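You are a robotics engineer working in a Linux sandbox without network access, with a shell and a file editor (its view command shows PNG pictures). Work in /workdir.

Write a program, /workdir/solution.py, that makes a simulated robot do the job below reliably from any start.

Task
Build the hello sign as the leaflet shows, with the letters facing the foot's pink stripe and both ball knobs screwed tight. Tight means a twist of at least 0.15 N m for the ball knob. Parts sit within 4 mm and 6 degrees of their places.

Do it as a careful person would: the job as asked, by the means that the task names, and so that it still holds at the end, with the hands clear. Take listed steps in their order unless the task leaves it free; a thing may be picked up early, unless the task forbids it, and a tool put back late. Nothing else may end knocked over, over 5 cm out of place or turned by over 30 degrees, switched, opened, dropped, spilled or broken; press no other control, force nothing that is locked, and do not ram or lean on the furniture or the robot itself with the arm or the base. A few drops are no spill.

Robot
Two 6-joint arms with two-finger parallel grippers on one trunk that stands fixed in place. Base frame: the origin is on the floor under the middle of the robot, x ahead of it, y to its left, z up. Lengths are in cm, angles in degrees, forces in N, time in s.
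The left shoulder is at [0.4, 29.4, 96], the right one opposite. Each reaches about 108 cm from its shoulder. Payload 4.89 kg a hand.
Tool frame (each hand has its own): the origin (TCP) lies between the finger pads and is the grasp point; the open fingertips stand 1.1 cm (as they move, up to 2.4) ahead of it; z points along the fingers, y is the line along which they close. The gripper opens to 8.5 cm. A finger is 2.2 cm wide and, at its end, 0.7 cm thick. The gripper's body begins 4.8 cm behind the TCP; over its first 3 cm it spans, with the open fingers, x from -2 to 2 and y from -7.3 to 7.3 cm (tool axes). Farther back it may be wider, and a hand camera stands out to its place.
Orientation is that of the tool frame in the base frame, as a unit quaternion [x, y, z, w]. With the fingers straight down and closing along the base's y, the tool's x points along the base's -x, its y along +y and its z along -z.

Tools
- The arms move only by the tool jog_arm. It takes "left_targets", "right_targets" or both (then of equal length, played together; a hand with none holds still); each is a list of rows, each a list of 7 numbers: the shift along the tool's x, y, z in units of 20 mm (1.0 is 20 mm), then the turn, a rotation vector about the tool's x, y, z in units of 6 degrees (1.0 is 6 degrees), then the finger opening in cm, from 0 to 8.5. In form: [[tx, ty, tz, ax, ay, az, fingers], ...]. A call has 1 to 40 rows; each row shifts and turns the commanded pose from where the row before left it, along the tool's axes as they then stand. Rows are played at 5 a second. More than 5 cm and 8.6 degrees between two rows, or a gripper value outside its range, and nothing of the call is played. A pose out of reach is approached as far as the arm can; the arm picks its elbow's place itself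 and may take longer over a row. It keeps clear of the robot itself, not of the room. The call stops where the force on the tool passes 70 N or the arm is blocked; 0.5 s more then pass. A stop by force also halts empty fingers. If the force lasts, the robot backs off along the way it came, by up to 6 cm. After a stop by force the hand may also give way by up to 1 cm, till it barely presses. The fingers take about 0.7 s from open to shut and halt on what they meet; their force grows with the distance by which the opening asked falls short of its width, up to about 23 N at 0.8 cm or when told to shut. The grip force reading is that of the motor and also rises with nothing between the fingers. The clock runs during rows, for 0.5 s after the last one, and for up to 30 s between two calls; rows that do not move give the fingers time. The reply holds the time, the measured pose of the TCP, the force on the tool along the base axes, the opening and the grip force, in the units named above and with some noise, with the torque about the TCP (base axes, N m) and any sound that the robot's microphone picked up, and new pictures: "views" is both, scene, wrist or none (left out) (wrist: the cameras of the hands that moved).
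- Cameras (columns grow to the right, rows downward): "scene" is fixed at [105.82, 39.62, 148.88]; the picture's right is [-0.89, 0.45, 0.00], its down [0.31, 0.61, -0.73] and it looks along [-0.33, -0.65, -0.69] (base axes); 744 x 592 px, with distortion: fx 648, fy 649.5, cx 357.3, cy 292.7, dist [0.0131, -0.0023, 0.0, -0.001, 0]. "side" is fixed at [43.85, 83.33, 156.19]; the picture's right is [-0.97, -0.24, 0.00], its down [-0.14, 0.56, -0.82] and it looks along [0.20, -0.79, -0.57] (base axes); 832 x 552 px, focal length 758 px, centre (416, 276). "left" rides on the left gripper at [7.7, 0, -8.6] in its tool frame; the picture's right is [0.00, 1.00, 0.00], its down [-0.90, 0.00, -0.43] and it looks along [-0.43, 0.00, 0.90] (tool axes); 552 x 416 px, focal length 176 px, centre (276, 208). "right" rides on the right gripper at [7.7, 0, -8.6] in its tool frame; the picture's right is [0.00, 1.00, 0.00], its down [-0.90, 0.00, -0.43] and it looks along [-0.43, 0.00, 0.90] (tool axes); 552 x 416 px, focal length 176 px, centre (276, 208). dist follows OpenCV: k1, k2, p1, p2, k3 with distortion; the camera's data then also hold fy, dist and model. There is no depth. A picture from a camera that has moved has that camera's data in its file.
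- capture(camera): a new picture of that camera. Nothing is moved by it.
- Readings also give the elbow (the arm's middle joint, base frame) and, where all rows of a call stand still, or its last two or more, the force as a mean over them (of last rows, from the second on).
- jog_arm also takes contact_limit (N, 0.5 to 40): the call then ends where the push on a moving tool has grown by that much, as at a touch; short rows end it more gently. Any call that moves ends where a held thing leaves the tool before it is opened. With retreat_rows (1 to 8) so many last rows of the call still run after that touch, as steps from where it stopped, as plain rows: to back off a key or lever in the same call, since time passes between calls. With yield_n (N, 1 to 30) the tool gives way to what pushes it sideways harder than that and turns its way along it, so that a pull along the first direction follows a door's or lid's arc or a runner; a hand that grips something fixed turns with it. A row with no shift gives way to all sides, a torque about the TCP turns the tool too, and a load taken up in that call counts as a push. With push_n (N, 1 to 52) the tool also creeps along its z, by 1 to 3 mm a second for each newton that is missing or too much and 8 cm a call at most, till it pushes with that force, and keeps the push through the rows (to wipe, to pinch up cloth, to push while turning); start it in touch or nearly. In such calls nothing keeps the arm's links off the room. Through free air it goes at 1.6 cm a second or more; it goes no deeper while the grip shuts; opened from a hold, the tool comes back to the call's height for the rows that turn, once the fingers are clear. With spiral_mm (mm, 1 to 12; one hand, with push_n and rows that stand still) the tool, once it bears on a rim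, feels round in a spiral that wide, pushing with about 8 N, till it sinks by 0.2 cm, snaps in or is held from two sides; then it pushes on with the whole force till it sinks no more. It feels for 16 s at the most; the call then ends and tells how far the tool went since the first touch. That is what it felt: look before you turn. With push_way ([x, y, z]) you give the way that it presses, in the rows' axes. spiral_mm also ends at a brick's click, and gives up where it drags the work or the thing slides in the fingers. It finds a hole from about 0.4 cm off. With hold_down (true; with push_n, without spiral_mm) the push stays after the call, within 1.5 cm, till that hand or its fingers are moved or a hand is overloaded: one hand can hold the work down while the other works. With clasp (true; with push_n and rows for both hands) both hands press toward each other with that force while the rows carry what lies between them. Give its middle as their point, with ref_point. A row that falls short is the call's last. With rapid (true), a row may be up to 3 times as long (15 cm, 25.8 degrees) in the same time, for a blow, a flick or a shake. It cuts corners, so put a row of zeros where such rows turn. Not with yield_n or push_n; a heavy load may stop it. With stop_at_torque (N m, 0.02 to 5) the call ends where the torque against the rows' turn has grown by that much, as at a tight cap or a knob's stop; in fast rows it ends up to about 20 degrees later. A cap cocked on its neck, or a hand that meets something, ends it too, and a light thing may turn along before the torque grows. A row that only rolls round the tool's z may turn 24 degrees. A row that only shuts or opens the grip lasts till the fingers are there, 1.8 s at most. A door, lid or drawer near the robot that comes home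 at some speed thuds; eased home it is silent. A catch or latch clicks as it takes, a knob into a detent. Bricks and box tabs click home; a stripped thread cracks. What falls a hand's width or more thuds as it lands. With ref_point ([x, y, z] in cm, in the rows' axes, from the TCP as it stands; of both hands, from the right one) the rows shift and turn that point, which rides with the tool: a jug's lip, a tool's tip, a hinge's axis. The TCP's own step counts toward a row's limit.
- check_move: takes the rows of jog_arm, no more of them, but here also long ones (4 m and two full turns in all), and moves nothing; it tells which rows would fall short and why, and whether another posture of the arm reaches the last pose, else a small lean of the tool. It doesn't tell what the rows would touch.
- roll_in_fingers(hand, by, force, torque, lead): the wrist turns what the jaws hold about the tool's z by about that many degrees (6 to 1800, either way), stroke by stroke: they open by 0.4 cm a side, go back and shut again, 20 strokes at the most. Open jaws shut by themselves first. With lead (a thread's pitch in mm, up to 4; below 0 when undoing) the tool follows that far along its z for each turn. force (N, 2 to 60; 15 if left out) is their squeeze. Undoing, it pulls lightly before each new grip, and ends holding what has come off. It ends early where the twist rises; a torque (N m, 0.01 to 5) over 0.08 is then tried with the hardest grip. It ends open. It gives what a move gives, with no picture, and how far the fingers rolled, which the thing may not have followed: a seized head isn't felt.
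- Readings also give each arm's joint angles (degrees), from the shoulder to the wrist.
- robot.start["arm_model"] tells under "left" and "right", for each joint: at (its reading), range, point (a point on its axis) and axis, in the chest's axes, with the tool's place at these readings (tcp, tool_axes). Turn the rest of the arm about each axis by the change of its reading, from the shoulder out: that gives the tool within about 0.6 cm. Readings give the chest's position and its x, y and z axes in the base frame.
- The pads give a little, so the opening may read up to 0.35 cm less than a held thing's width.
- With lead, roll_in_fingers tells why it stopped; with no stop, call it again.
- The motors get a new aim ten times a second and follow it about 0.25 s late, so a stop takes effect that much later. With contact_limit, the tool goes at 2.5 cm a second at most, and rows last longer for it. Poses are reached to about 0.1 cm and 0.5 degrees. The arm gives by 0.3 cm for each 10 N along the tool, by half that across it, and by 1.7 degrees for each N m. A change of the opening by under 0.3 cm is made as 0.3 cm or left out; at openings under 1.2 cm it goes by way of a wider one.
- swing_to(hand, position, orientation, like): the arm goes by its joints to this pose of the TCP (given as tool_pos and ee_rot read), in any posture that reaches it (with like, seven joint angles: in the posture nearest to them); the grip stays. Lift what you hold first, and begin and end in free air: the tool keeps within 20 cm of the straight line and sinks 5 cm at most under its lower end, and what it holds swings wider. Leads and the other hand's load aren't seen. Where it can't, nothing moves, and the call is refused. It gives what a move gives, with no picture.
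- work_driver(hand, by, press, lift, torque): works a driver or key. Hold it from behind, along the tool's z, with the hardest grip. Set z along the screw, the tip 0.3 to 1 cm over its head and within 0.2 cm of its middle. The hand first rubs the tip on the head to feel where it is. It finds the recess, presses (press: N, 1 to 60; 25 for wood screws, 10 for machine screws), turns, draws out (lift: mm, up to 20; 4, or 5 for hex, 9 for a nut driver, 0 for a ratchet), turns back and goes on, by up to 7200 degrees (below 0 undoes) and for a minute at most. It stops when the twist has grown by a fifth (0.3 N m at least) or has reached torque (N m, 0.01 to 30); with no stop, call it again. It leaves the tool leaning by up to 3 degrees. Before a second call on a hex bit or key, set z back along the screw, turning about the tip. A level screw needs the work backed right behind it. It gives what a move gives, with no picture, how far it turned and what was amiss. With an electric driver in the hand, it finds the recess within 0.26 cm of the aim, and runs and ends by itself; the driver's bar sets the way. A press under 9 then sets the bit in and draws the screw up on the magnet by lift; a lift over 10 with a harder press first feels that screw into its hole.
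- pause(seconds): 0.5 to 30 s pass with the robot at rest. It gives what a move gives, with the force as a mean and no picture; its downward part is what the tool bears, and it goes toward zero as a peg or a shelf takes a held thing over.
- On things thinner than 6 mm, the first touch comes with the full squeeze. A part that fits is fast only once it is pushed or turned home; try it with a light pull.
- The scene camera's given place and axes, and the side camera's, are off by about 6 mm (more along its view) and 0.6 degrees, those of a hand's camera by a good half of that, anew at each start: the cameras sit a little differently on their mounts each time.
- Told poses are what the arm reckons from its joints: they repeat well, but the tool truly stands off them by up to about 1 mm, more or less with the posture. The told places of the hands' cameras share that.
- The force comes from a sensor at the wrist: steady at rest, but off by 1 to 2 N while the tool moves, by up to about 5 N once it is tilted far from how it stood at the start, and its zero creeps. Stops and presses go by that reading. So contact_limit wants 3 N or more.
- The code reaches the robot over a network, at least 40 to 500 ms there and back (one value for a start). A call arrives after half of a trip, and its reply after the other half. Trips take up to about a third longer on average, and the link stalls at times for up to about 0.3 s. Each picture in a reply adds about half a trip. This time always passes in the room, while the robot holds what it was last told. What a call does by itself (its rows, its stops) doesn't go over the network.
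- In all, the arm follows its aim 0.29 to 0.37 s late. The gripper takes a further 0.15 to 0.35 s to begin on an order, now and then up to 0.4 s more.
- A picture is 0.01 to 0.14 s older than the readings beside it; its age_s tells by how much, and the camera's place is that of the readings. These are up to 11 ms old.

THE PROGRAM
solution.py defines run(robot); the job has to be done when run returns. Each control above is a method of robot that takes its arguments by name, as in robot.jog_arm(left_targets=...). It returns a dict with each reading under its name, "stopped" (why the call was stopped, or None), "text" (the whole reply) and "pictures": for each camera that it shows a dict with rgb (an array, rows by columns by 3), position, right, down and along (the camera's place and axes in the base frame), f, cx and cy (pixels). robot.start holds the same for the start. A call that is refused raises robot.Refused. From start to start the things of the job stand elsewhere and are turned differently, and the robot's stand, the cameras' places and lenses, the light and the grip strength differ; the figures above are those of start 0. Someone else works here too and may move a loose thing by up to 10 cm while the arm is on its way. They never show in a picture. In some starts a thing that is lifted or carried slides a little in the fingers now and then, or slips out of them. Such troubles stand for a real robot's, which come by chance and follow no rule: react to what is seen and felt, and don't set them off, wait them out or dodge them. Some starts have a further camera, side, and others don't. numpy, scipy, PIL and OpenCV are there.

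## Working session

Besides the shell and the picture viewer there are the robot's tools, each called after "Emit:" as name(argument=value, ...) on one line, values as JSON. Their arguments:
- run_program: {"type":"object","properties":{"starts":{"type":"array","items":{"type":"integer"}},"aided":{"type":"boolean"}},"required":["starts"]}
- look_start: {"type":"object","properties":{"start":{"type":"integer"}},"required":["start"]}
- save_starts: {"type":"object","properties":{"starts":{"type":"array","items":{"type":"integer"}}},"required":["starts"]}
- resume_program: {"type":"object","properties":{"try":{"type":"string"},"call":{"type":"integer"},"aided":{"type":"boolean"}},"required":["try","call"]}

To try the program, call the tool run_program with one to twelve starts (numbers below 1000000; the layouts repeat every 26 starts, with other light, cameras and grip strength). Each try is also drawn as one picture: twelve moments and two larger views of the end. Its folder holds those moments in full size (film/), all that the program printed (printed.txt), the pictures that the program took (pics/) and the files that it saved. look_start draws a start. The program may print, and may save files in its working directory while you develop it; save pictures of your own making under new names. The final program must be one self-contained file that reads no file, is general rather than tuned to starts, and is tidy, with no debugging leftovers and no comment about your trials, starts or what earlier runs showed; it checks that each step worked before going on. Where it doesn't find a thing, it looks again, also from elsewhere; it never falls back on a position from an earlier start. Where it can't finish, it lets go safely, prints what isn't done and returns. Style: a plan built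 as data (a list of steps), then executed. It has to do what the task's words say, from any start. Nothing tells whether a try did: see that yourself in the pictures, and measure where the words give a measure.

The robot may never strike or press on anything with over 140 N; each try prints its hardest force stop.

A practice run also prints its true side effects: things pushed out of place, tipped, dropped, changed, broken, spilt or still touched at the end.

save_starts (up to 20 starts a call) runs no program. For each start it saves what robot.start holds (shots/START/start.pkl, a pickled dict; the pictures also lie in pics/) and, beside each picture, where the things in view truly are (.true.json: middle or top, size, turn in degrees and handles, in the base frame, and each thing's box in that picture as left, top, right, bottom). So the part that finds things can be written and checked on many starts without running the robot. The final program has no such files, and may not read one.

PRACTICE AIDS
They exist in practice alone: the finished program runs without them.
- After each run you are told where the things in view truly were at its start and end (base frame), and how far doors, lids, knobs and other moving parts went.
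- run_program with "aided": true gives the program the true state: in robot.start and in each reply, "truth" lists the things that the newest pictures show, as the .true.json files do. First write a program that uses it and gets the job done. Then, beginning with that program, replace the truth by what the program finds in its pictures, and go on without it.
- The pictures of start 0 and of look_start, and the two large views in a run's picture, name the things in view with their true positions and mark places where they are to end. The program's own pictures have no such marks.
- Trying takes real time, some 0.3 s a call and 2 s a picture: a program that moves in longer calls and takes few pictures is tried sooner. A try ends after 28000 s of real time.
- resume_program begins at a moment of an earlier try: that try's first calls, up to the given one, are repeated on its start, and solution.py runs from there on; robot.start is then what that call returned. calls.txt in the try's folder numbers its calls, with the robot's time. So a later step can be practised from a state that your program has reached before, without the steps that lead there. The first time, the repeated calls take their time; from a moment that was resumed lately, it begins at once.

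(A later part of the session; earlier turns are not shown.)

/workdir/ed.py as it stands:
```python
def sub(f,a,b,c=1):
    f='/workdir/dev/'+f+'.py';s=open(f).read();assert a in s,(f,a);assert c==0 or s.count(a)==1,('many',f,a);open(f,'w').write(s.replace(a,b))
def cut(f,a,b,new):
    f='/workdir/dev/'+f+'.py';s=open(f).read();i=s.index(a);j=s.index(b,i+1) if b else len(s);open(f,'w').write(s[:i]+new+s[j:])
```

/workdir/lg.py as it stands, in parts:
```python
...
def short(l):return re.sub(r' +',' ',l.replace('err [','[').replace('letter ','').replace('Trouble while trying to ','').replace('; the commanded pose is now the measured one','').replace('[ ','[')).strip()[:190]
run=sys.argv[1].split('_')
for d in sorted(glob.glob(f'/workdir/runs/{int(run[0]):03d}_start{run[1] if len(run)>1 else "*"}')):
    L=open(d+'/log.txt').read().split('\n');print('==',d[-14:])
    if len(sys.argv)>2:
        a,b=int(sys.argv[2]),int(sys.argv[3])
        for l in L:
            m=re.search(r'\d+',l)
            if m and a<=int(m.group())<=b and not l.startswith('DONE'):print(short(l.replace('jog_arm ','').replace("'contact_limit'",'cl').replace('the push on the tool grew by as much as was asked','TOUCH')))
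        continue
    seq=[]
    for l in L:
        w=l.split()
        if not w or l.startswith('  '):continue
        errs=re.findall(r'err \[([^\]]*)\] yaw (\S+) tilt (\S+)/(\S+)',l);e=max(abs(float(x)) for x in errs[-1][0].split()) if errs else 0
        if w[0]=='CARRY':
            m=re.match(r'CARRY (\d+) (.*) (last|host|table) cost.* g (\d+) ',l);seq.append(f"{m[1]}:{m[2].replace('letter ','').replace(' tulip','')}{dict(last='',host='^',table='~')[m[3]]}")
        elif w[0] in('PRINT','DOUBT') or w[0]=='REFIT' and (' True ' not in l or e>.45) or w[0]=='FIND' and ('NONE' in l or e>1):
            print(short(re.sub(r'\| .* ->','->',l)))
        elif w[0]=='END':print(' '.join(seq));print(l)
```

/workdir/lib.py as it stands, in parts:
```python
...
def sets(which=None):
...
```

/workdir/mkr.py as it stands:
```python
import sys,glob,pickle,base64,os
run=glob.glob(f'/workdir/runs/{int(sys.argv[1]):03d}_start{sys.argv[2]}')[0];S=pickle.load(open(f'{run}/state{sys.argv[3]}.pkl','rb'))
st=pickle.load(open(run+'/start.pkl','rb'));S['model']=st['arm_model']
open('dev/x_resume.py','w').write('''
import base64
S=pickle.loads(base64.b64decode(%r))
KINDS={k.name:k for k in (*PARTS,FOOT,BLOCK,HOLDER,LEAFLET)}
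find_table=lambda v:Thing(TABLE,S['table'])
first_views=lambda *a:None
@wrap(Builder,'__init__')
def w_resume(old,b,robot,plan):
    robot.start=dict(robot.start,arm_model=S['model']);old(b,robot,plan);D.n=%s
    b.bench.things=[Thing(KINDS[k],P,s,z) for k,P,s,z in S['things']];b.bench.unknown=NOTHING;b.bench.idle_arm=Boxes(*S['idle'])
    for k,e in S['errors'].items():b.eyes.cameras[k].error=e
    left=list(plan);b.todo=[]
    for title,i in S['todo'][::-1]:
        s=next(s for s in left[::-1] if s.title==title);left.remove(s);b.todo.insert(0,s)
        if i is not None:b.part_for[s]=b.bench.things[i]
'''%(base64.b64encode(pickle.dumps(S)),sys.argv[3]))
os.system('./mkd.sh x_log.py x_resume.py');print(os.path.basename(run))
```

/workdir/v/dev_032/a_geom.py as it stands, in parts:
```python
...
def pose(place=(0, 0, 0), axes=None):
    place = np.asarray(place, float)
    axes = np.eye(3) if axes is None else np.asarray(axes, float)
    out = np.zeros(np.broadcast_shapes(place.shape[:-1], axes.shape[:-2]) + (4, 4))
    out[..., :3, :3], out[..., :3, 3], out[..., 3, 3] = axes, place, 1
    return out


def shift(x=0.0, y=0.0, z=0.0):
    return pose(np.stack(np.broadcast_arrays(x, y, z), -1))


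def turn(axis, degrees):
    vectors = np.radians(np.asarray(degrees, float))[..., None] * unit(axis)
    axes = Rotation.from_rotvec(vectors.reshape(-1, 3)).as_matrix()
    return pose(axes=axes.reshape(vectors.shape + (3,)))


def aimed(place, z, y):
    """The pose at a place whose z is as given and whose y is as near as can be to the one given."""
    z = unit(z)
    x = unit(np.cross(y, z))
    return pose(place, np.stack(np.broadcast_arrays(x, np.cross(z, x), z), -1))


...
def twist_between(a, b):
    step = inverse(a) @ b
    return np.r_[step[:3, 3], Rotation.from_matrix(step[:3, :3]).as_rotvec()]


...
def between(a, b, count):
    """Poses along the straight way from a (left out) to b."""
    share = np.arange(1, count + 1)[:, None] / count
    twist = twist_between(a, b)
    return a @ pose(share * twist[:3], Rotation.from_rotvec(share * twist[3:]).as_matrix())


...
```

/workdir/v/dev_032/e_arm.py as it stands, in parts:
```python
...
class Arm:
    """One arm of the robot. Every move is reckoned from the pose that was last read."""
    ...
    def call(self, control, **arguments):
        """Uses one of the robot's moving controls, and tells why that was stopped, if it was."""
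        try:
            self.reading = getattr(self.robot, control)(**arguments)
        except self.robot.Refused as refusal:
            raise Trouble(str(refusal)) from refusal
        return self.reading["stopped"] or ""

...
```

```bash
cd /workdir; cat dev/x_base.py | head -70; grep -n "tulip" -i dev/x*.py | cut -c1-200 | head -20
```

```text
import numpy as np, cv2, pickle, time, os
from scipy.spatial.transform import Rotation as Ro
np.set_printoptions(precision=2,suppress=True,linewidth=170)
def rot(a,deg): 
    a=np.array(a,float);return Ro.from_rotvec(a/np.linalg.norm(a)*np.radians(deg)).as_matrix()
def inv(T): return np.linalg.inv(T)
def frame(z,y):
    z=unit(z);y=np.array(y,float);y=unit(y-z*(y@z));return np.column_stack([np.cross(y,z),y,z])
CAM=pose([7.7,0,-8.6],np.array([[0,1,0],[-.9028,0,-.43],[-.43,0,.9028]]).T)
class Bot:
    def __init__(s,robot):
        s.r=robot;s.last=robot.start;s.gap={'left':8.5,'right':8.5};s.shots=[];s.cmd={h:s.T(h) for h in ('left','right')}
    def T(s,h):
        return pose(s.last[h+'_tool_pos'],Ro.from_quat(s.last[h+'_ee_rot']).as_matrix())
    def rows(s,h,goal,gap=None,step=4.,turn=8.):
        T=s.cmd[h];d=goal[:3,3]-T[:3,3];rv=Ro.from_matrix(T[:3,:3].T@goal[:3,:3]).as_rotvec()
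        n=int(max(1,np.ceil(np.linalg.norm(d)/step),np.ceil(np.degrees(np.linalg.norm(rv))/turn)))
        if gap is not None:s.gap[h]=gap
        out=[];R=T[:3,:3]
        for i in range(n):
            out.append([*map(float,R.T@d/n/2),*map(float,np.degrees(rv)/n/6),float(s.gap[h])]);R=R@Ro.from_rotvec(rv/n).as_matrix()
        return out
    def go(s,h,goal,gap=None,step=4.,turn=8.,**kw):
        rows=s.rows(h,goal,gap,step,turn)
        for i in range(0,len(rows),40):
            s.last=s.r.jog_arm(**{h+'_targets':rows[i:i+40]},views='none',**kw)
            if s.last['stopped']:break
        s.cmd[h]=s.T(h) if s.last['stopped'] else goal.copy()
        e=inv(goal)@s.T(h)
        if s.last['stopped'] or np.linalg.norm(e[:3,3])>.4 or kw: print(h,'go',goal[:3,3],'at',s.T(h)[:3,3],'F',s.last[h+'_contact_force'],'gap',s.last[h+'_finger_gap'],'t',s.last['t'],s.last['stopped'])
    def grip(s,h,gap):
        s.gap[h]=gap
        s.last=s.r.jog_arm(**{h+'_targets':[[0,0,0,0,0,0,gap]]*3},views='none')
        print('grip',s.last[h+'_finger_gap'],s.last[h+'_grasp_force'],s.last['stopped'])
    def cap(s,cam,name):
        r=s.r.capture(camera=cam);p=r['pictures'][cam]
        s.shots.append(dict(name=name,cam=cam,pic=p,r={k:v for k,v in r.items() if k!='pictures'}))
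        pickle.dump(s.shots,open('shots.pkl','wb'))
        return r
    def look(s,h,eye,at,y,name):
        C=pose(eye,frame(np.array(at,float)-eye,[0,0,1]))
        z=unit(np.array(at,float)-eye);x=unit(np.array(y,float)-z*(np.array(y)@z));C[:3,:3]=np.column_stack([x,np.cross(z,x),z])
        T=C@inv(CAM);T[:3,:3]=Ro.from_matrix(T[:3,:3]).as_matrix()
        s.go(h,T);return s.cap(h,name)

D=lambda yaw=0,tilt=0:rot([0,0,1],yaw)@rot([0,1,0],-tilt)@np.diag([-1.,1,-1])

def jgo(b,h,T,gap=None):
    L=Linkage(h,b.r.start);q0=np.delete(b.last[h+'_joint angles'],2);q1,ok=L.solve(T)
    if not ok: print('UNREACH',q1)
    n=int(np.abs(q1-q0).max()/40)+1
    for i in range(1,n+1): b.go(h,L.tool(q0+(q1-q0)*i/n),gap)
def truth(b,name,near,cam='scene'):
    r=b.r.capture(camera=cam)
    t=min([t for t in r['truth'] if t['name']==name],key=lambda t:np.linalg.norm(np.array(t['centre'])-near),default=None)
    print('  truth',t and (name,t['centre'],t['yaw'],t['tilt'],t['foot_top_z']));return t
def raw(b,h,rows,**kw):
    b.last=b.r.jog_arm(**{h+'_targets':rows},views='none',**kw);b.cmd[h]=b.T(h)
    print('raw',kw,'at',b.T(h)[:3,3],'F',b.last[h+'_contact_force'],'Tq',b.last[h+'_wrist_torque'],'t',b.last['t'],b.last['stopped'],{k:v for k,v in b.last.items() if not k.startswith(('left','right','chest','t','stopped','pictures'))})
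sn=lambda d:np.sin(np.radians(d));cs=lambda d:np.cos(np.radians(d))
dev/x8.py:4:    for p,(x,y) in zip(s.of('tulip'),[(-8,-2.1),(8,0),(-8,2.1)]):
dev/x8.py:5:        T,w=s.move(p,[Stance(F@shift(x,y,.6),4.2)],rise0=3.4);s.tell('tulip','wooden tulip',p[1][:3,3]+8*Z)
dev/x8.py:6:        T=hop(s,T,3.4,ex,ey,CROSS);a.line(shift(z=-.2)@T,.4,contact_limit=4);s.say('down %.2f'%(a.tool[2,3]-T[2,3]));s.release(w);s.tell('tulip','wooden tulip',p[1][:3,3]+5*Z);s.cap('after
dev/x_lab.py:88:    tr=[{"name":"sign foot","centre":[81,-16.6,76],"yaw":12,"tilt":0},{"name":"tile holder","centre":[77.5,-4,75.1],"yaw":-90,"tilt":0},{"name":"tulip block","centre":[67.4,-44,75.6],"
dev/x_lab.py:93:    tr+=[{"name":"wooden tulip","centre":c,"yaw":0,"tilt":0,"size":[0,0,l]} for c,l in[([66.3,-35.6,79.8],10.4),([67,-41.1,81.05],12.9),([67.9,-46.5,82.3],15.4)]]
dev/x_log.py:6:NAMES={'foot':'sign foot','post':'grooved post','rail':'top rail','knob':'ball knob','heart':'heart topper','tulip block':'tulip block','tile holder':'tile holder'}
dev/x_log.py:11:    k=th.kind;n=NAMES.get(k.name,'letter tile' if 'letter' in k.name else 'wooden tulip' if 'tulip' in k.name else None)
dev/x_truth.py:6:TULIPS={15.4:tulip(15.4),12.9:tulip(12.9),10.4:tulip(10.4)}
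dev/x_truth.py:10:    if n=='tulip block':return BLOCK,P@shift(z=-1.6)
dev/x_truth.py:16:    if n=='wooden tulip':return TULIPS[t['size'][2]],P@shift(z=-t['size'][2]/2)
```

```bash
cd /workdir; grep -E '^  (664|699|636) ' runs/033_start3/log.txt; ls runs/033_start3; sed -n '418,424p' runs/033_start3/calls.txt | cut -c1-400
```

```text
  636 jog_arm line<lower<enter<put<build_in 9 {'contact_limit': 3} 1479.1 [74.66, -24.72, 88.59] [-0.7, 0.7, -1.1] 2.38 stopped in row 5 (right hand): the force on the tool changed by as much as was asked; the commanded pose now lies on the row's line, as far along as the tool got
  664 jog_arm line<lower<put<build_in<do 6 {'contact_limit': 6} 1512.6 [74.78, -24.95, 85.5] [-0.7, 0.1, -0.2] 2.38 stopped in row 6 (right hand): the force on the tool changed by as much as was asked; the commanded pose now lies on the row's line, as far along as the tool got
  699 jog_arm line<lower<put<build_in<do 6 {'contact_limit': 6} 1573.7 [74.76, -24.81, 85.8] [-0.3, -0.2, -1.8] 2.31 stopped in row 6 (right hand): the force on the tool changed by as much as was asked; the commanded pose now lies on the row's line, as far along as the tool got
calls.txt
caps.pkl
film
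film.png
log.txt
pics
printed.txt
solution.py
start.pkl
state102.pkl
state146.pkl
state197.pkl
state269.pkl
state304.pkl
state329.pkl
state355.pkl
state382.pkl
state41.pkl
state504.pkl
state555.pkl
state615.pkl
418 759.1 s jog_arm
419 760.1 s jog_arm
420 761.2 s jog_arm
421 762.2 s jog_arm
422 764.2 s jog_arm
423 765.2 s jog_arm
424 767.2 s jog_arm
```

```bash
cd /workdir
sed -i "s/.replace('the push on the tool grew by as much as was asked','TOUCH')/.split('; the comm')[0].replace('(right hand): the force on the tool changed by as much as was asked','TOUCH')/" lg.py; python3 lg.py 33_0 387 467 | grep -v 'capture\|settle\|look' | cut -c1-150
```

```text
== uns/033_start0
REFIT 387 check_bench E True like 66 0.81 moved 0.03 0.1 | [-0.03 -0.08 -0.02] yaw -0 tilt 0/0 -> [-0. -0.07 -0.02] yaw -0 tilt 0/0
CARRY 387 E table cost 6.2 g 9 1.4 slants 0 0 wider 0.0 to [76.44 -31.46 75.86]
388 line<take<carry 3 {cl: 8} 708.8 [80.19, -28.21, 77.9] [-0.2, -0.7, 0.8] 2.58
392 stay<grip<take<carry 3 713.6 [80.2, -28.2, 77.94] [-0.6, 0.0, -0.1] 1.39
393 line<lift<carry 1 714.6 [80.24, -28.14, 78.91] [-0.5, -0.5, 0.1] 1.39
394 follow<go<travel<carry 14 718.2 [78.8, -29.44, 81.97] [-0.5, -0.3, -0.5] 1.39
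395 follow<go<travel<carry 15 719.8 [78.23, -30.01, 81.12] [-0.5, -0.5, 0.6] 0.0 stopped in row 5 (right hand): the held thing left the tool
PRINT 395 slide in the E: stopped in row 5 (right hand): the held thing left the tool
396 stay<grip<free_hand<do 3 721.7 [78.23, -30.01, 81.12] [-0.7, -0.3, 0.8] 0.61
397 line<free_hand<do 3 {cl: 15} 724.3 [78.36, -30.09, 85.62] [-0.4, -0.4, -0.4] 0.61
FIND 401 E 2 lead 21 like 89 0.86 [78.51 -29.45 75.88] [-0.09 -0.05 -0.02] yaw -0 tilt 3/0
402 stay<grip<reach_for<pick_up 3 731.8 [83.27, -33.67, 85.15] [-0.6, 0.5, 0.4] 2.58
403 follow<go<travel<reach_for 28 738.4 [79.91, -30.4, 83.8] [-0.4, -0.6, 0.0] 2.58
404 follow<go<travel<reach_for 11 741.4 [78.54, -29.87, 82.36] [-0.4, -0.1, 0.5] 2.58
REFIT 406 check_bench E True like 78 0.74 moved 0.07 0.5 | [-0.09 -0.05 -0.02] yaw -0 tilt 3/0 -> [-0.08 0.02 -0.02] yaw -1 tilt 3/0
CARRY 406 E last cost 1.2 g 8 1.4 slants 3 0 wider 0.0 to [80.96 -16.65 91.3 ]
407 line<take<carry 3 {cl: 8} 744.6 [78.53, -29.51, 77.94] [-0.3, -0.5, 0.4] 2.58
408 stay<grip<take<carry 3 746.6 [78.52, -29.5, 77.93] [-0.3, -0.9, 0.2] 1.39
409 line<lift<carry 1 747.6 [78.51, -29.49, 78.94] [-0.5, -0.1, -0.1] 1.39
410 follow<go<travel<carry 14 751.6 [81.3, -27.73, 94.24] [-0.2, -0.2, -0.2] 1.39
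411 follow<go<travel<carry 12 754.8 [81.14, -21.79, 102.71] [-0.1, -0.7, -0.9] 1.39
412 follow<go<travel<carry 9 757.4 [81.13, -17.59, 101.2] [-0.9, -0.8, 0.3] 1.39
413 follow<go<travel<carry 4 759.0 [81.02, -16.68, 101.98] [-0.6, -0.7, 0.1] 1.39
REFIT 415 sight E True like 80 0.91 moved 0.29 0.1 | [0.02 -0.09 -0.15] yaw -0 tilt 0/0 -> [-0.05 -0.11 0.14] yaw -0 tilt 0/0
REFIT 415 sight foot True like 386 0.69 moved 0.01 0.1 | [-0.04 -0.05 -0. ] yaw -0 tilt 0/0 -> [-0.05 -0.05 -0. ] yaw -0 tilt 0/0
REFIT 415 sight post True like 113 0.54 moved 0.00 0.1 | [-0.05 -0.05 -0.19] yaw -1 tilt 0/0 -> [-0.03 -0.07 -0.19] yaw -1 tilt 0/0
REFIT 415 sight post True like 90 0.62 moved 0.00 0.1 | [-0.03 -0.16 -0.17] yaw -1 tilt 1/0 -> [-0.03 -0.16 -0.17] yaw -1 tilt 1/0
419 line<lower<enter<put<build_in 8 {cl: 3} 765.1 [81.05, -16.82, 99.96] [0.0, -0.5, -0.1] 1.39
420 line<lower<put<build_in<do 15 {cl: 6} 769.1 [81.12, -16.83, 93.28] [-0.1, -0.2, 1.4] 1.39 stopped in row 15 TOUCH
421 stay<grip<release<put<build_in 3 770.9 [81.12, -16.82, 93.28] [-0.4, -0.6, 0.5] 2.65
422 line<release<put<build_in<do 3 772.4 [81.08, -16.87, 97.8] [-1.1, -0.6, -0.4] 2.65
REFIT 426 confirm E True like 73 0.87 moved 0.16 0.2 | [-0.13 -0.04 -0. ] yaw 1 tilt 0/0 -> [-0.06 0.07 -0.09] yaw 0 tilt 0/0
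STEP 426 slide in the H t 777.7 cpu 72
427 stay<grip<reach_for<pick_up 3 779.5 [87.08, -25.15, 96.88] [-1.0, 0.4, -0.1] 2.58
428 follow<go<travel<reach_for 9 782.2 [82.42, -26.53, 115.1] [-0.7, 0.5, 0.0] 2.58
429 follow<go<travel<reach_for 25 788.0 [74.07, 12.49, 82.29] [-0.3, -0.9, 0.2] 2.58
REFIT 431 check_bench H True like 117 0.83 moved 0.01 0.6 | [-0.12 -0.01 -0.01] yaw 0 tilt 0/0 -> [-0.13 0. -0.01] yaw -0 tilt 0/0
CARRY 431 H last cost 0.0 g 8 1.4 slants 0 0 wider 0.0 to [80.95 -16.64 95.1 ]
432 line<take<carry 3 {cl: 8} 791.3 [73.93, 12.65, 77.99] [-0.1, -0.6, 0.5] 2.58
436 stay<grip<take<carry 3 796.4 [73.93, 12.6, 77.92] [-0.2, -0.8, 0.1] 1.39
437 line<lift<carry 1 797.3 [73.92, 12.6, 78.93] [-0.6, -0.8, -0.2] 1.39
438 follow<go<travel<carry 23 799.2 [76.48, 7.9, 83.92] [-1.0, 0.1, -0.2] 0.0 stopped in row 6 (right hand): the held thing left the tool
PRINT 438 slide in the H: stopped in row 6 (right hand): the held thing left the tool
439 stay<grip<free_hand<do 3 801.0 [76.49, 7.88, 83.93] [-1.5, 0.2, 0.2] 0.61
440 line<free_hand<do 3 {cl: 15} 803.6 [76.47, 7.87, 88.44] [-0.8, -0.5, -0.3] 0.61
FIND 444 H 2 lead 22 like 132 0.83 [76.57 12.91 74.48] [-0.03 -0.09 -0.22] yaw 180 tilt 90/90
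FIND 446 H 3 lead 39 like 214 0.89 [76.59 12.91 74.48] [-0.01 -0.09 -0.22] yaw 180 tilt 90/90
447 stay<grip<reach_for<pick_up 3 821.0 [70.14, 8.06, 81.41] [-0.4, -0.6, 0.8] 8.53
448 follow<go<travel<reach_for 6 823.2 [71.4, 6.5, 80.39] [-1.1, 0.2, 0.6] 8.53
449 follow<go<travel<reach_for 8 825.6 [75.38, 8.6, 79.1] [-1.3, 0.8, -0.6] 8.53
REFIT 451 check_bench H True like 141 0.92 moved 0.14 0.5 | [-0.01 -0.09 -0.22] yaw 180 tilt 90/90 -> [-0. 0.05 -0.22] yaw 179 tilt 90/90
CARRY 451 H table cost 9.5 g 96 7.4 slants 45 45 wider 0.0 to [72.47 10.55 75.88]
452 line<take<carry 3 {cl: 8} 828.8 [76.24, 11.69, 76.02] [-1.0, 1.4, 0.2] 8.53
455 stay<grip<take<carry 3 833.0 [76.28, 11.68, 76.0] [-0.7, 1.4, 1.9] 7.45
456 line<lift<carry 1 834.0 [76.16, 11.72, 76.92] [-1.6, 1.2, -1.0] 7.45
457 follow<go<travel<carry 15 837.9 [73.54, 8.48, 89.08] [-0.3, 0.8, -0.6] 7.45
458 follow<go<travel<carry 10 840.2 [72.09, 10.44, 80.05] [0.2, -0.2, 1.5] 5.27 stopped in row 8 (right hand): the held thing left the tool
PRINT 458 slide in the H: stopped in row 8 (right hand): the held thing left the tool
459 stay<grip<free_hand<do 3 842.4 [72.05, 10.47, 80.03] [-0.1, 0.3, 0.6] 5.92
460 line<free_hand<do 3 {cl: 15} 845.0 [69.13, 10.22, 83.45] [-0.4, -0.1, 0.8] 5.92
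FIND 463 H 2 lead 20 like 86 0.89 [79.45 16.96 74.48] [-0.05 -0.14 -0.22] yaw -2 tilt 90/90
FIND 466 H 3 lead 39 like 162 0.94 [79.47 17.02 74.48] [-0.03 -0.08 -0.22] yaw -1 tilt 90/90
PRINT 466 slide in the H: the hand cannot get at the H.
PRINT 466 slide in the H: the hand cannot get at the H.
PRINT 466 slide in the H: the hand cannot get at the H.
PRINT 466 slide in the H: the hand cannot get at the H.
467 follow<go<park<withdraw 30 878.3 [21.26, -22.01, 110.97] [-0.3, -0.5, 0.8] 5.92
PRINT 467 Not done: slide in the H; put on the top rail; screw on the right knob; screw on the left knob; plug in the heart; plug in the yellow tulip;
END 467 878.3 cpu 91
```

```bash
cd /workdir; python3 lg.py 33_0 74 135 | grep -v 'capture\|settle\|look<\|lift<enter' | cut -c1-170; python3 lg.py 33_0 200 260 | grep -v 'capture\|settle\|look<\|lift<enter\|follow' | cut -c1-170
```

```text
== uns/033_start0
74 stay<grip<release<set_down<put 3 203.5 [72.47, 6.81, 77.05] [0.3, -0.9, 0.8] 8.53
75 line<release<set_down<put<put_aside 3 204.9 [72.48, 7.95, 81.41] [-0.5, -0.7, 0.2] 8.53
76 stay<grip<reach_for<pick_up 3 207.5 [72.49, 7.95, 81.4] [-0.4, -0.6, 0.3] 3.54
77 follow<go<travel<reach_for 4 209.2 [75.83, 6.26, 84.49] [0.0, -0.4, 0.6] 3.54
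78 follow<go<travel<reach_for 10 212.1 [93.64, -9.15, 81.67] [-0.1, 0.3, -0.8] 3.54
DOUBT 80 ['post']
REFIT 80 check_bench post False like 113 -0.00 moved 22.50 179.9 | [-3.97 6.27 -0.02] yaw -0 tilt 90/90 -> [-4.02 4.07 -0.02] yaw 180 tilt 90/90
FIND 83 post 3 lead 18 like 194 0.78 [98.51 -16.53 75.17] [0.03 -0.03 -0.03] yaw -0 tilt 90/90
FIND 86 post 4 lead 19 like 246 0.76 [98.5 -16.55 75.17] [0.03 -0.05 -0.03] yaw -0 tilt 90/90
87 stay<grip<reach_for<pick_up 3 228.3 [96.51, -5.04, 83.56] [0.1, 0.1, 0.2] 3.54
88 follow<go<travel<reach_for 24 234.1 [97.25, -15.4, 83.98] [0.2, -0.7, 0.6] 3.54
89 follow<go<travel<reach_for 8 236.5 [96.55, -20.18, 81.52] [0.1, -0.2, 1.2] 3.54
REFIT 91 check_bench post True like 135 0.74 moved 0.06 0.0 | [0.03 -0.05 -0.03] yaw -0 tilt 90/90 -> [-0. -0.01 -0.03] yaw -0 tilt 90/90
CARRY 91 post host cost 14.3 g 22 2.0 slants 22 75 wider 0.3 to [84.9 -15.85 74.6 ]
92 line<take<carry 3 {cl: 8} 239.6 [97.72, -21.36, 77.41] [0.2, -0.4, 1.5] 3.54
96 stay<grip<take<carry 3 {'yield_n': 10} 244.5 [97.75, -21.29, 77.61] [0.3, -0.6, 3.9] 2.04
97 line<lift<carry 1 245.5 [97.72, -21.26, 78.36] [0.0, -1.0, 0.5] 2.04
98 follow<go<travel<carry 5 247.4 [97.62, -21.54, 84.62] [0.1, -0.1, 0.1] 2.04
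99 follow<go<travel<carry 11 250.4 [86.66, -23.64, 91.49] [-0.2, 0.1, -0.9] 2.04
100 follow<go<travel<carry 10 253.2 [85.31, -17.51, 85.49] [-2.0, 1.6, -1.1] 2.04
REFIT 102 sight post True like 141 0.84 moved 0.59 1.0 | [0.25 -0.67 0.09] yaw -4 tilt 0/1 -> [0.03 0.08 0.2 ] yaw -4 tilt 1/1
REFIT 102 sight foot True like 265 0.92 moved 0.01 0.0 | [-0.02 -0.06 -0. ] yaw -0 tilt 0/0 -> [-0.03 -0.06 -0. ] yaw -0 tilt 0/0
105 line<lower<enter<put<bring 9 {cl: 3} 257.5 [85.45, -18.12, 84.34] [-0.9, 1.9, 0.3] 2.04 stopped in row 5 TOUCH
110 line<lower<enter<put<bring 9 {cl: 3} 263.0 [85.33, -17.93, 84.55] [-1.1, 2.0, -0.3] 2.04 stopped in row 4 TOUCH
115 line<lower<enter<put<bring 9 {cl: 3} 268.7 [85.4, -18.29, 84.38] [-1.2, 1.7, -1.1] 2.04 stopped in row 5 TOUCH
REFIT 118 sight post True like 140 0.85 moved 0.10 1.1 | [-0.03 0.24 0.29] yaw -2 tilt 0/2 -> [-0. 0.1 0.3] yaw -2 tilt 1/2
REFIT 118 sight foot True like 287 0.92 moved 0.00 0.0 | [-0.03 -0.06 -0. ] yaw -0 tilt 0/0 -> [-0.03 -0.06 -0. ] yaw -0 tilt 0/0
122 line<lower<enter<put<bring 8 {cl: 3} 275.1 [85.41, -18.13, 84.33] [0.2, 2.0, -1.3] 2.04 stopped in row 5 TOUCH
127 line<lower<enter<put<bring 9 {cl: 3} 281.1 [85.37, -17.99, 84.47] [-2.1, 2.1, -1.6] 2.01 stopped in row 4 TOUCH
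132 line<lower<enter<put<bring 9 {cl: 3} 286.5 [85.36, -18.25, 84.59] [-1.4, 2.8, -1.2] 2.01 stopped in row 4 TOUCH
== uns/033_start0
204 line<lower<enter<put<bring 8 {cl: 3} 366.3 [85.64, -18.32, 84.57] [-1.7, 2.4, -0.2] 2.01 stopped in row 4 TOUCH
207 line<lower<enter<put<bring 9 {cl: 3} 369.7 [85.78, -18.29, 84.57] [-2.0, 2.3, -0.4] 2.01 stopped in row 3 TOUCH
PRINT 208 plug in the right post: the post does not find its way in.
209 line<lift<free_hand<do 1 371.7 [85.79, -18.31, 85.87] [-1.4, 2.1, -2.2] 2.01
213 line<lower<set_down<put<free_hand 5 {cl: 3.5} 381.1 [85.33, -46.35, 77.53] [-0.4, -0.5, 1.9] 2.01 stopped in row 5 TOUCH
214 stay<grip<release<set_down<put 3 382.7 [85.33, -46.36, 77.53] [0.0, -0.3, 1.7] 3.2
215 line<release<set_down<put<free_hand 3 384.1 [84.73, -45.33, 81.87] [-0.1, 0.1, 0.4] 3.2
FIND 219 post 2 lead 2 like 151 0.78 [82.95 -42.36 75.15] [-0. -0.1 -0.05] yaw -0 tilt 90/90
FIND 222 post 3 lead 6 like 212 0.73 [82.86 -42.21 75.15] [-0.09 0.04 -0.04] yaw 0 tilt 90/90
FIND 225 post 4 lead 12 like 264 0.76 [82.87 -42.24 75.15] [-0.08 0.02 -0.05] yaw 0 tilt 90/90
FIND 228 post 5 lead 24 like 331 0.79 [82.88 -42.24 75.16] [-0.07 0.01 -0.04] yaw 0 tilt 90/90
229 stay<grip<reach_for<pick_up 3 417.1 [70.96, -24.67, 82.75] [-0.4, 0.1, 0.0] 3.2
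REFIT 234 check_bench post True like 164 0.82 moved 0.09 0.0 | [-0.07 0.01 -0.04] yaw 0 tilt 90/90 -> [-0.06 -0.08 -0.04] yaw 0 tilt 90/90
CARRY 234 post last cost 3.3 g 100 2.0 slants 30 60 wider 0.0 to [84.88 -15.86 74.6 ]
235 line<take<carry 3 {cl: 8} 427.1 [79.47, -36.55, 76.81] [-0.3, -0.5, 1.3] 3.2
237 stay<grip<take<carry 3 430.1 [79.49, -36.46, 76.82] [-0.3, -0.7, 1.0] 2.01
238 line<lift<carry 1 431.1 [79.51, -36.47, 77.86] [-0.3, -1.3, 0.0] 2.01
REFIT 243 sight post True like 171 0.88 moved 0.51 1.9 | [0.04 -0.1 0.22] yaw -0 tilt 0/2 -> [-0.03 -0.02 0.18] yaw -0 tilt 2/2
REFIT 243 sight foot True like 346 0.92 moved 0.02 0.0 | [-0.03 -0.06 -0. ] yaw -0 tilt 0/0 -> [-0.05 -0.04 -0. ] yaw -0 tilt 0/0
246 line<lower<enter<put<build_in 9 {cl: 3} 444.4 [85.25, -17.4, 95.2] [-2.0, 1.9, -1.0] 2.01
247 line<lower<put<build_in<do 6 {cl: 6} 446.4 [85.21, -17.4, 92.83] [-1.9, 2.1, 4.6] 2.01
248 stay<grip<release<put<build_in 3 448.7 [85.21, -17.4, 92.83] [-1.5, 2.1, -1.3] 3.23
249 line<release<put<build_in<do 3 450.1 [85.91, -21.21, 94.9] [-2.2, 2.4, -1.4] 3.23
REFIT 252 confirm post True like 63 0.57 moved 0.15 0.5 | [-0.13 -0.04 -0.05] yaw -0 tilt 0/0 -> [-0.07 -0.01 -0.17] yaw -1 tilt 0/0
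STEP 252 plug in the left post t 457.5 cpu 58
253 stay<grip<reach_for<pick_up 3 459.8 [86.52, -24.01, 100.94] [-1.1, 0.8, -0.9] 3.2
DOUBT 256 ['knob', 'knob']
REFIT 256 check_bench post True like 131 0.68 moved 0.08 0.2 | [-0.06 -0.06 -0.02] yaw -0 tilt 90/90 -> [-0.08 0.02 -0.02] yaw -0 tilt 90/90
FIND 259 knob 3 lead 12 like 58 0.88 [75.66 -50.02 75.3 ] [-0.13 0.03 -0.07] yaw -99 tilt 75/75
```

```bash
cd /workdir; cat > dev/x11.py <<'E'
import pickle
def run(robot):
    a=Arm(robot,'right');cmd=[a.tool];L=[];rng=np.random.default_rng(0)
    def go(poses,tag,**o):
        steps=[twist_between(p,q) for p,q in zip([cmd[0],*poses],poses)]
        rows=[[*map(float,s[:3]/2),*map(float,np.degrees(s[3:])/6),8.5] for s in steps]
        a.call('jog_arm',right_targets=rows,views='none',**o);L.append((tag,cmd[0],poses[-1],a.tool,a.joints));cmd[0]=poses[-1]
    G=aimed((70,-25,108),(0.2,0,-1),Y)
    go(between(cmd[0],G,20),'far')
    for k in range(14):
        go(between(cmd[0],pose(rng.normal(0,[.2,.2,.2]))@G,1),'small')
    for k in range(8):
        T=pose(rng.normal(0,[.2,.2,0]))@G
        go([shift(z=.6)@cmd[0],shift(z=.6)@T],'up');go(between(cmd[0],T,6),'down',contact_limit=3)
    for k in range(8):
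        T=pose(rng.normal(0,[3,3,3]))@G@turn(rng.normal(size=3),8)
        go(between(cmd[0],T,5),'mid');go([T]*3,'stay')
    for k in range(8):
        T=pose(rng.normal(0,[.2,.2,0]))@G
        go(between(cmd[0],T,4),'pre') if k==0 else 0
        go([pose(r*turn(Z,144*j)[:3,0])@T for j,r in enumerate((.25,.18,.12,.07,.03,0))],'dither')
    pickle.dump((L,dict(robot.start,pictures=None)),open('L.pkl','wb'))
E
./mk.sh a_geom.py b_arm.py c_kit.py d_plan.py e_arm.py x11.py
```

```text
(no output)
```

Emit:
run_program(starts=[3], aided=true)

```text
start 3: the program ran to its end; ended at 89 s after 56 calls; force stops 0; side effects: none; picture: runs/034_start3/film.png
truly, at the start (base frame, cm): sign foot middle [74.8, -33.7, 76.0], turned -102.0 degrees; grooved post middle [89.6, -18.6, 75.2], turned 177.0 degrees; grooved post middle [90.6, -51.2, 75.2], turned -6.0 degrees; letter tile middle [84.5, -38.4, 75.9], turned -101.0 degrees; letter tile middle [74.8, 6.2, 75.9], turned 24.0 degrees; letter tile middle [98.9, -11.7, 75.9], turned 101.0 degrees; letter tile middle [66.0, -23.2, 75.9], turned -99.0 degrees; letter tile middle [77.3, -17.1, 75.9], turned -176.0 degrees; top rail middle [57.6, -41.4, 74.6], turned 93.0 degrees; heart topper middle [64.0, -58.7, 78.3], turned -90.0 degrees; wooden tulip middle [64.1, -53.1, 82.3], turned -90.0 degrees; wooden tulip middle [64.0, -42.0, 79.8], turned -90.0 degrees; wooden tulip middle [63.9, -47.7, 81.1], turned -90.0 degrees; ball knob middle [60.0, -24.4, 75.3], turned 146.0 degrees; ball knob middle [72.3, -53.0, 75.3], turned 147.0 degrees; tile holder middle [72.5, -9.0, 75.1], turned -90.0 degrees
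truly, at the end (base frame, cm): sign foot middle [74.8, -33.7, 76.0], turned -102.0 degrees; grooved post middle [89.6, -18.6, 75.2], turned 177.0 degrees; grooved post middle [90.6, -51.2, 75.2], turned -6.0 degrees; letter tile middle [84.5, -38.4, 75.9], turned -101.0 degrees; letter tile middle [74.8, 6.2, 75.9], turned 24.0 degrees; letter tile middle [98.9, -11.7, 75.9], turned 101.0 degrees; letter tile middle [66.0, -23.2, 75.9], turned -99.0 degrees; letter tile middle [77.3, -17.1, 75.9], turned -176.0 degrees; top rail middle [57.6, -41.4, 74.6], turned 93.0 degrees; heart topper middle [64.0, -58.7, 78.3], turned -90.0 degrees; wooden tulip middle [64.1, -53.1, 82.3], turned -90.0 degrees; wooden tulip middle [64.0, -42.0, 79.8], turned -90.0 degrees; wooden tulip middle [63.9, -47.7, 81.1], turned -90.0 degrees; ball knob middle [60.0, -24.4, 75.3], turned 146.0 degrees; ball knob middle [72.3, -53.0, 75.3], turned 147.0 degrees; tile holder middle [72.5, -9.0, 75.1], turned -90.0 degrees
```

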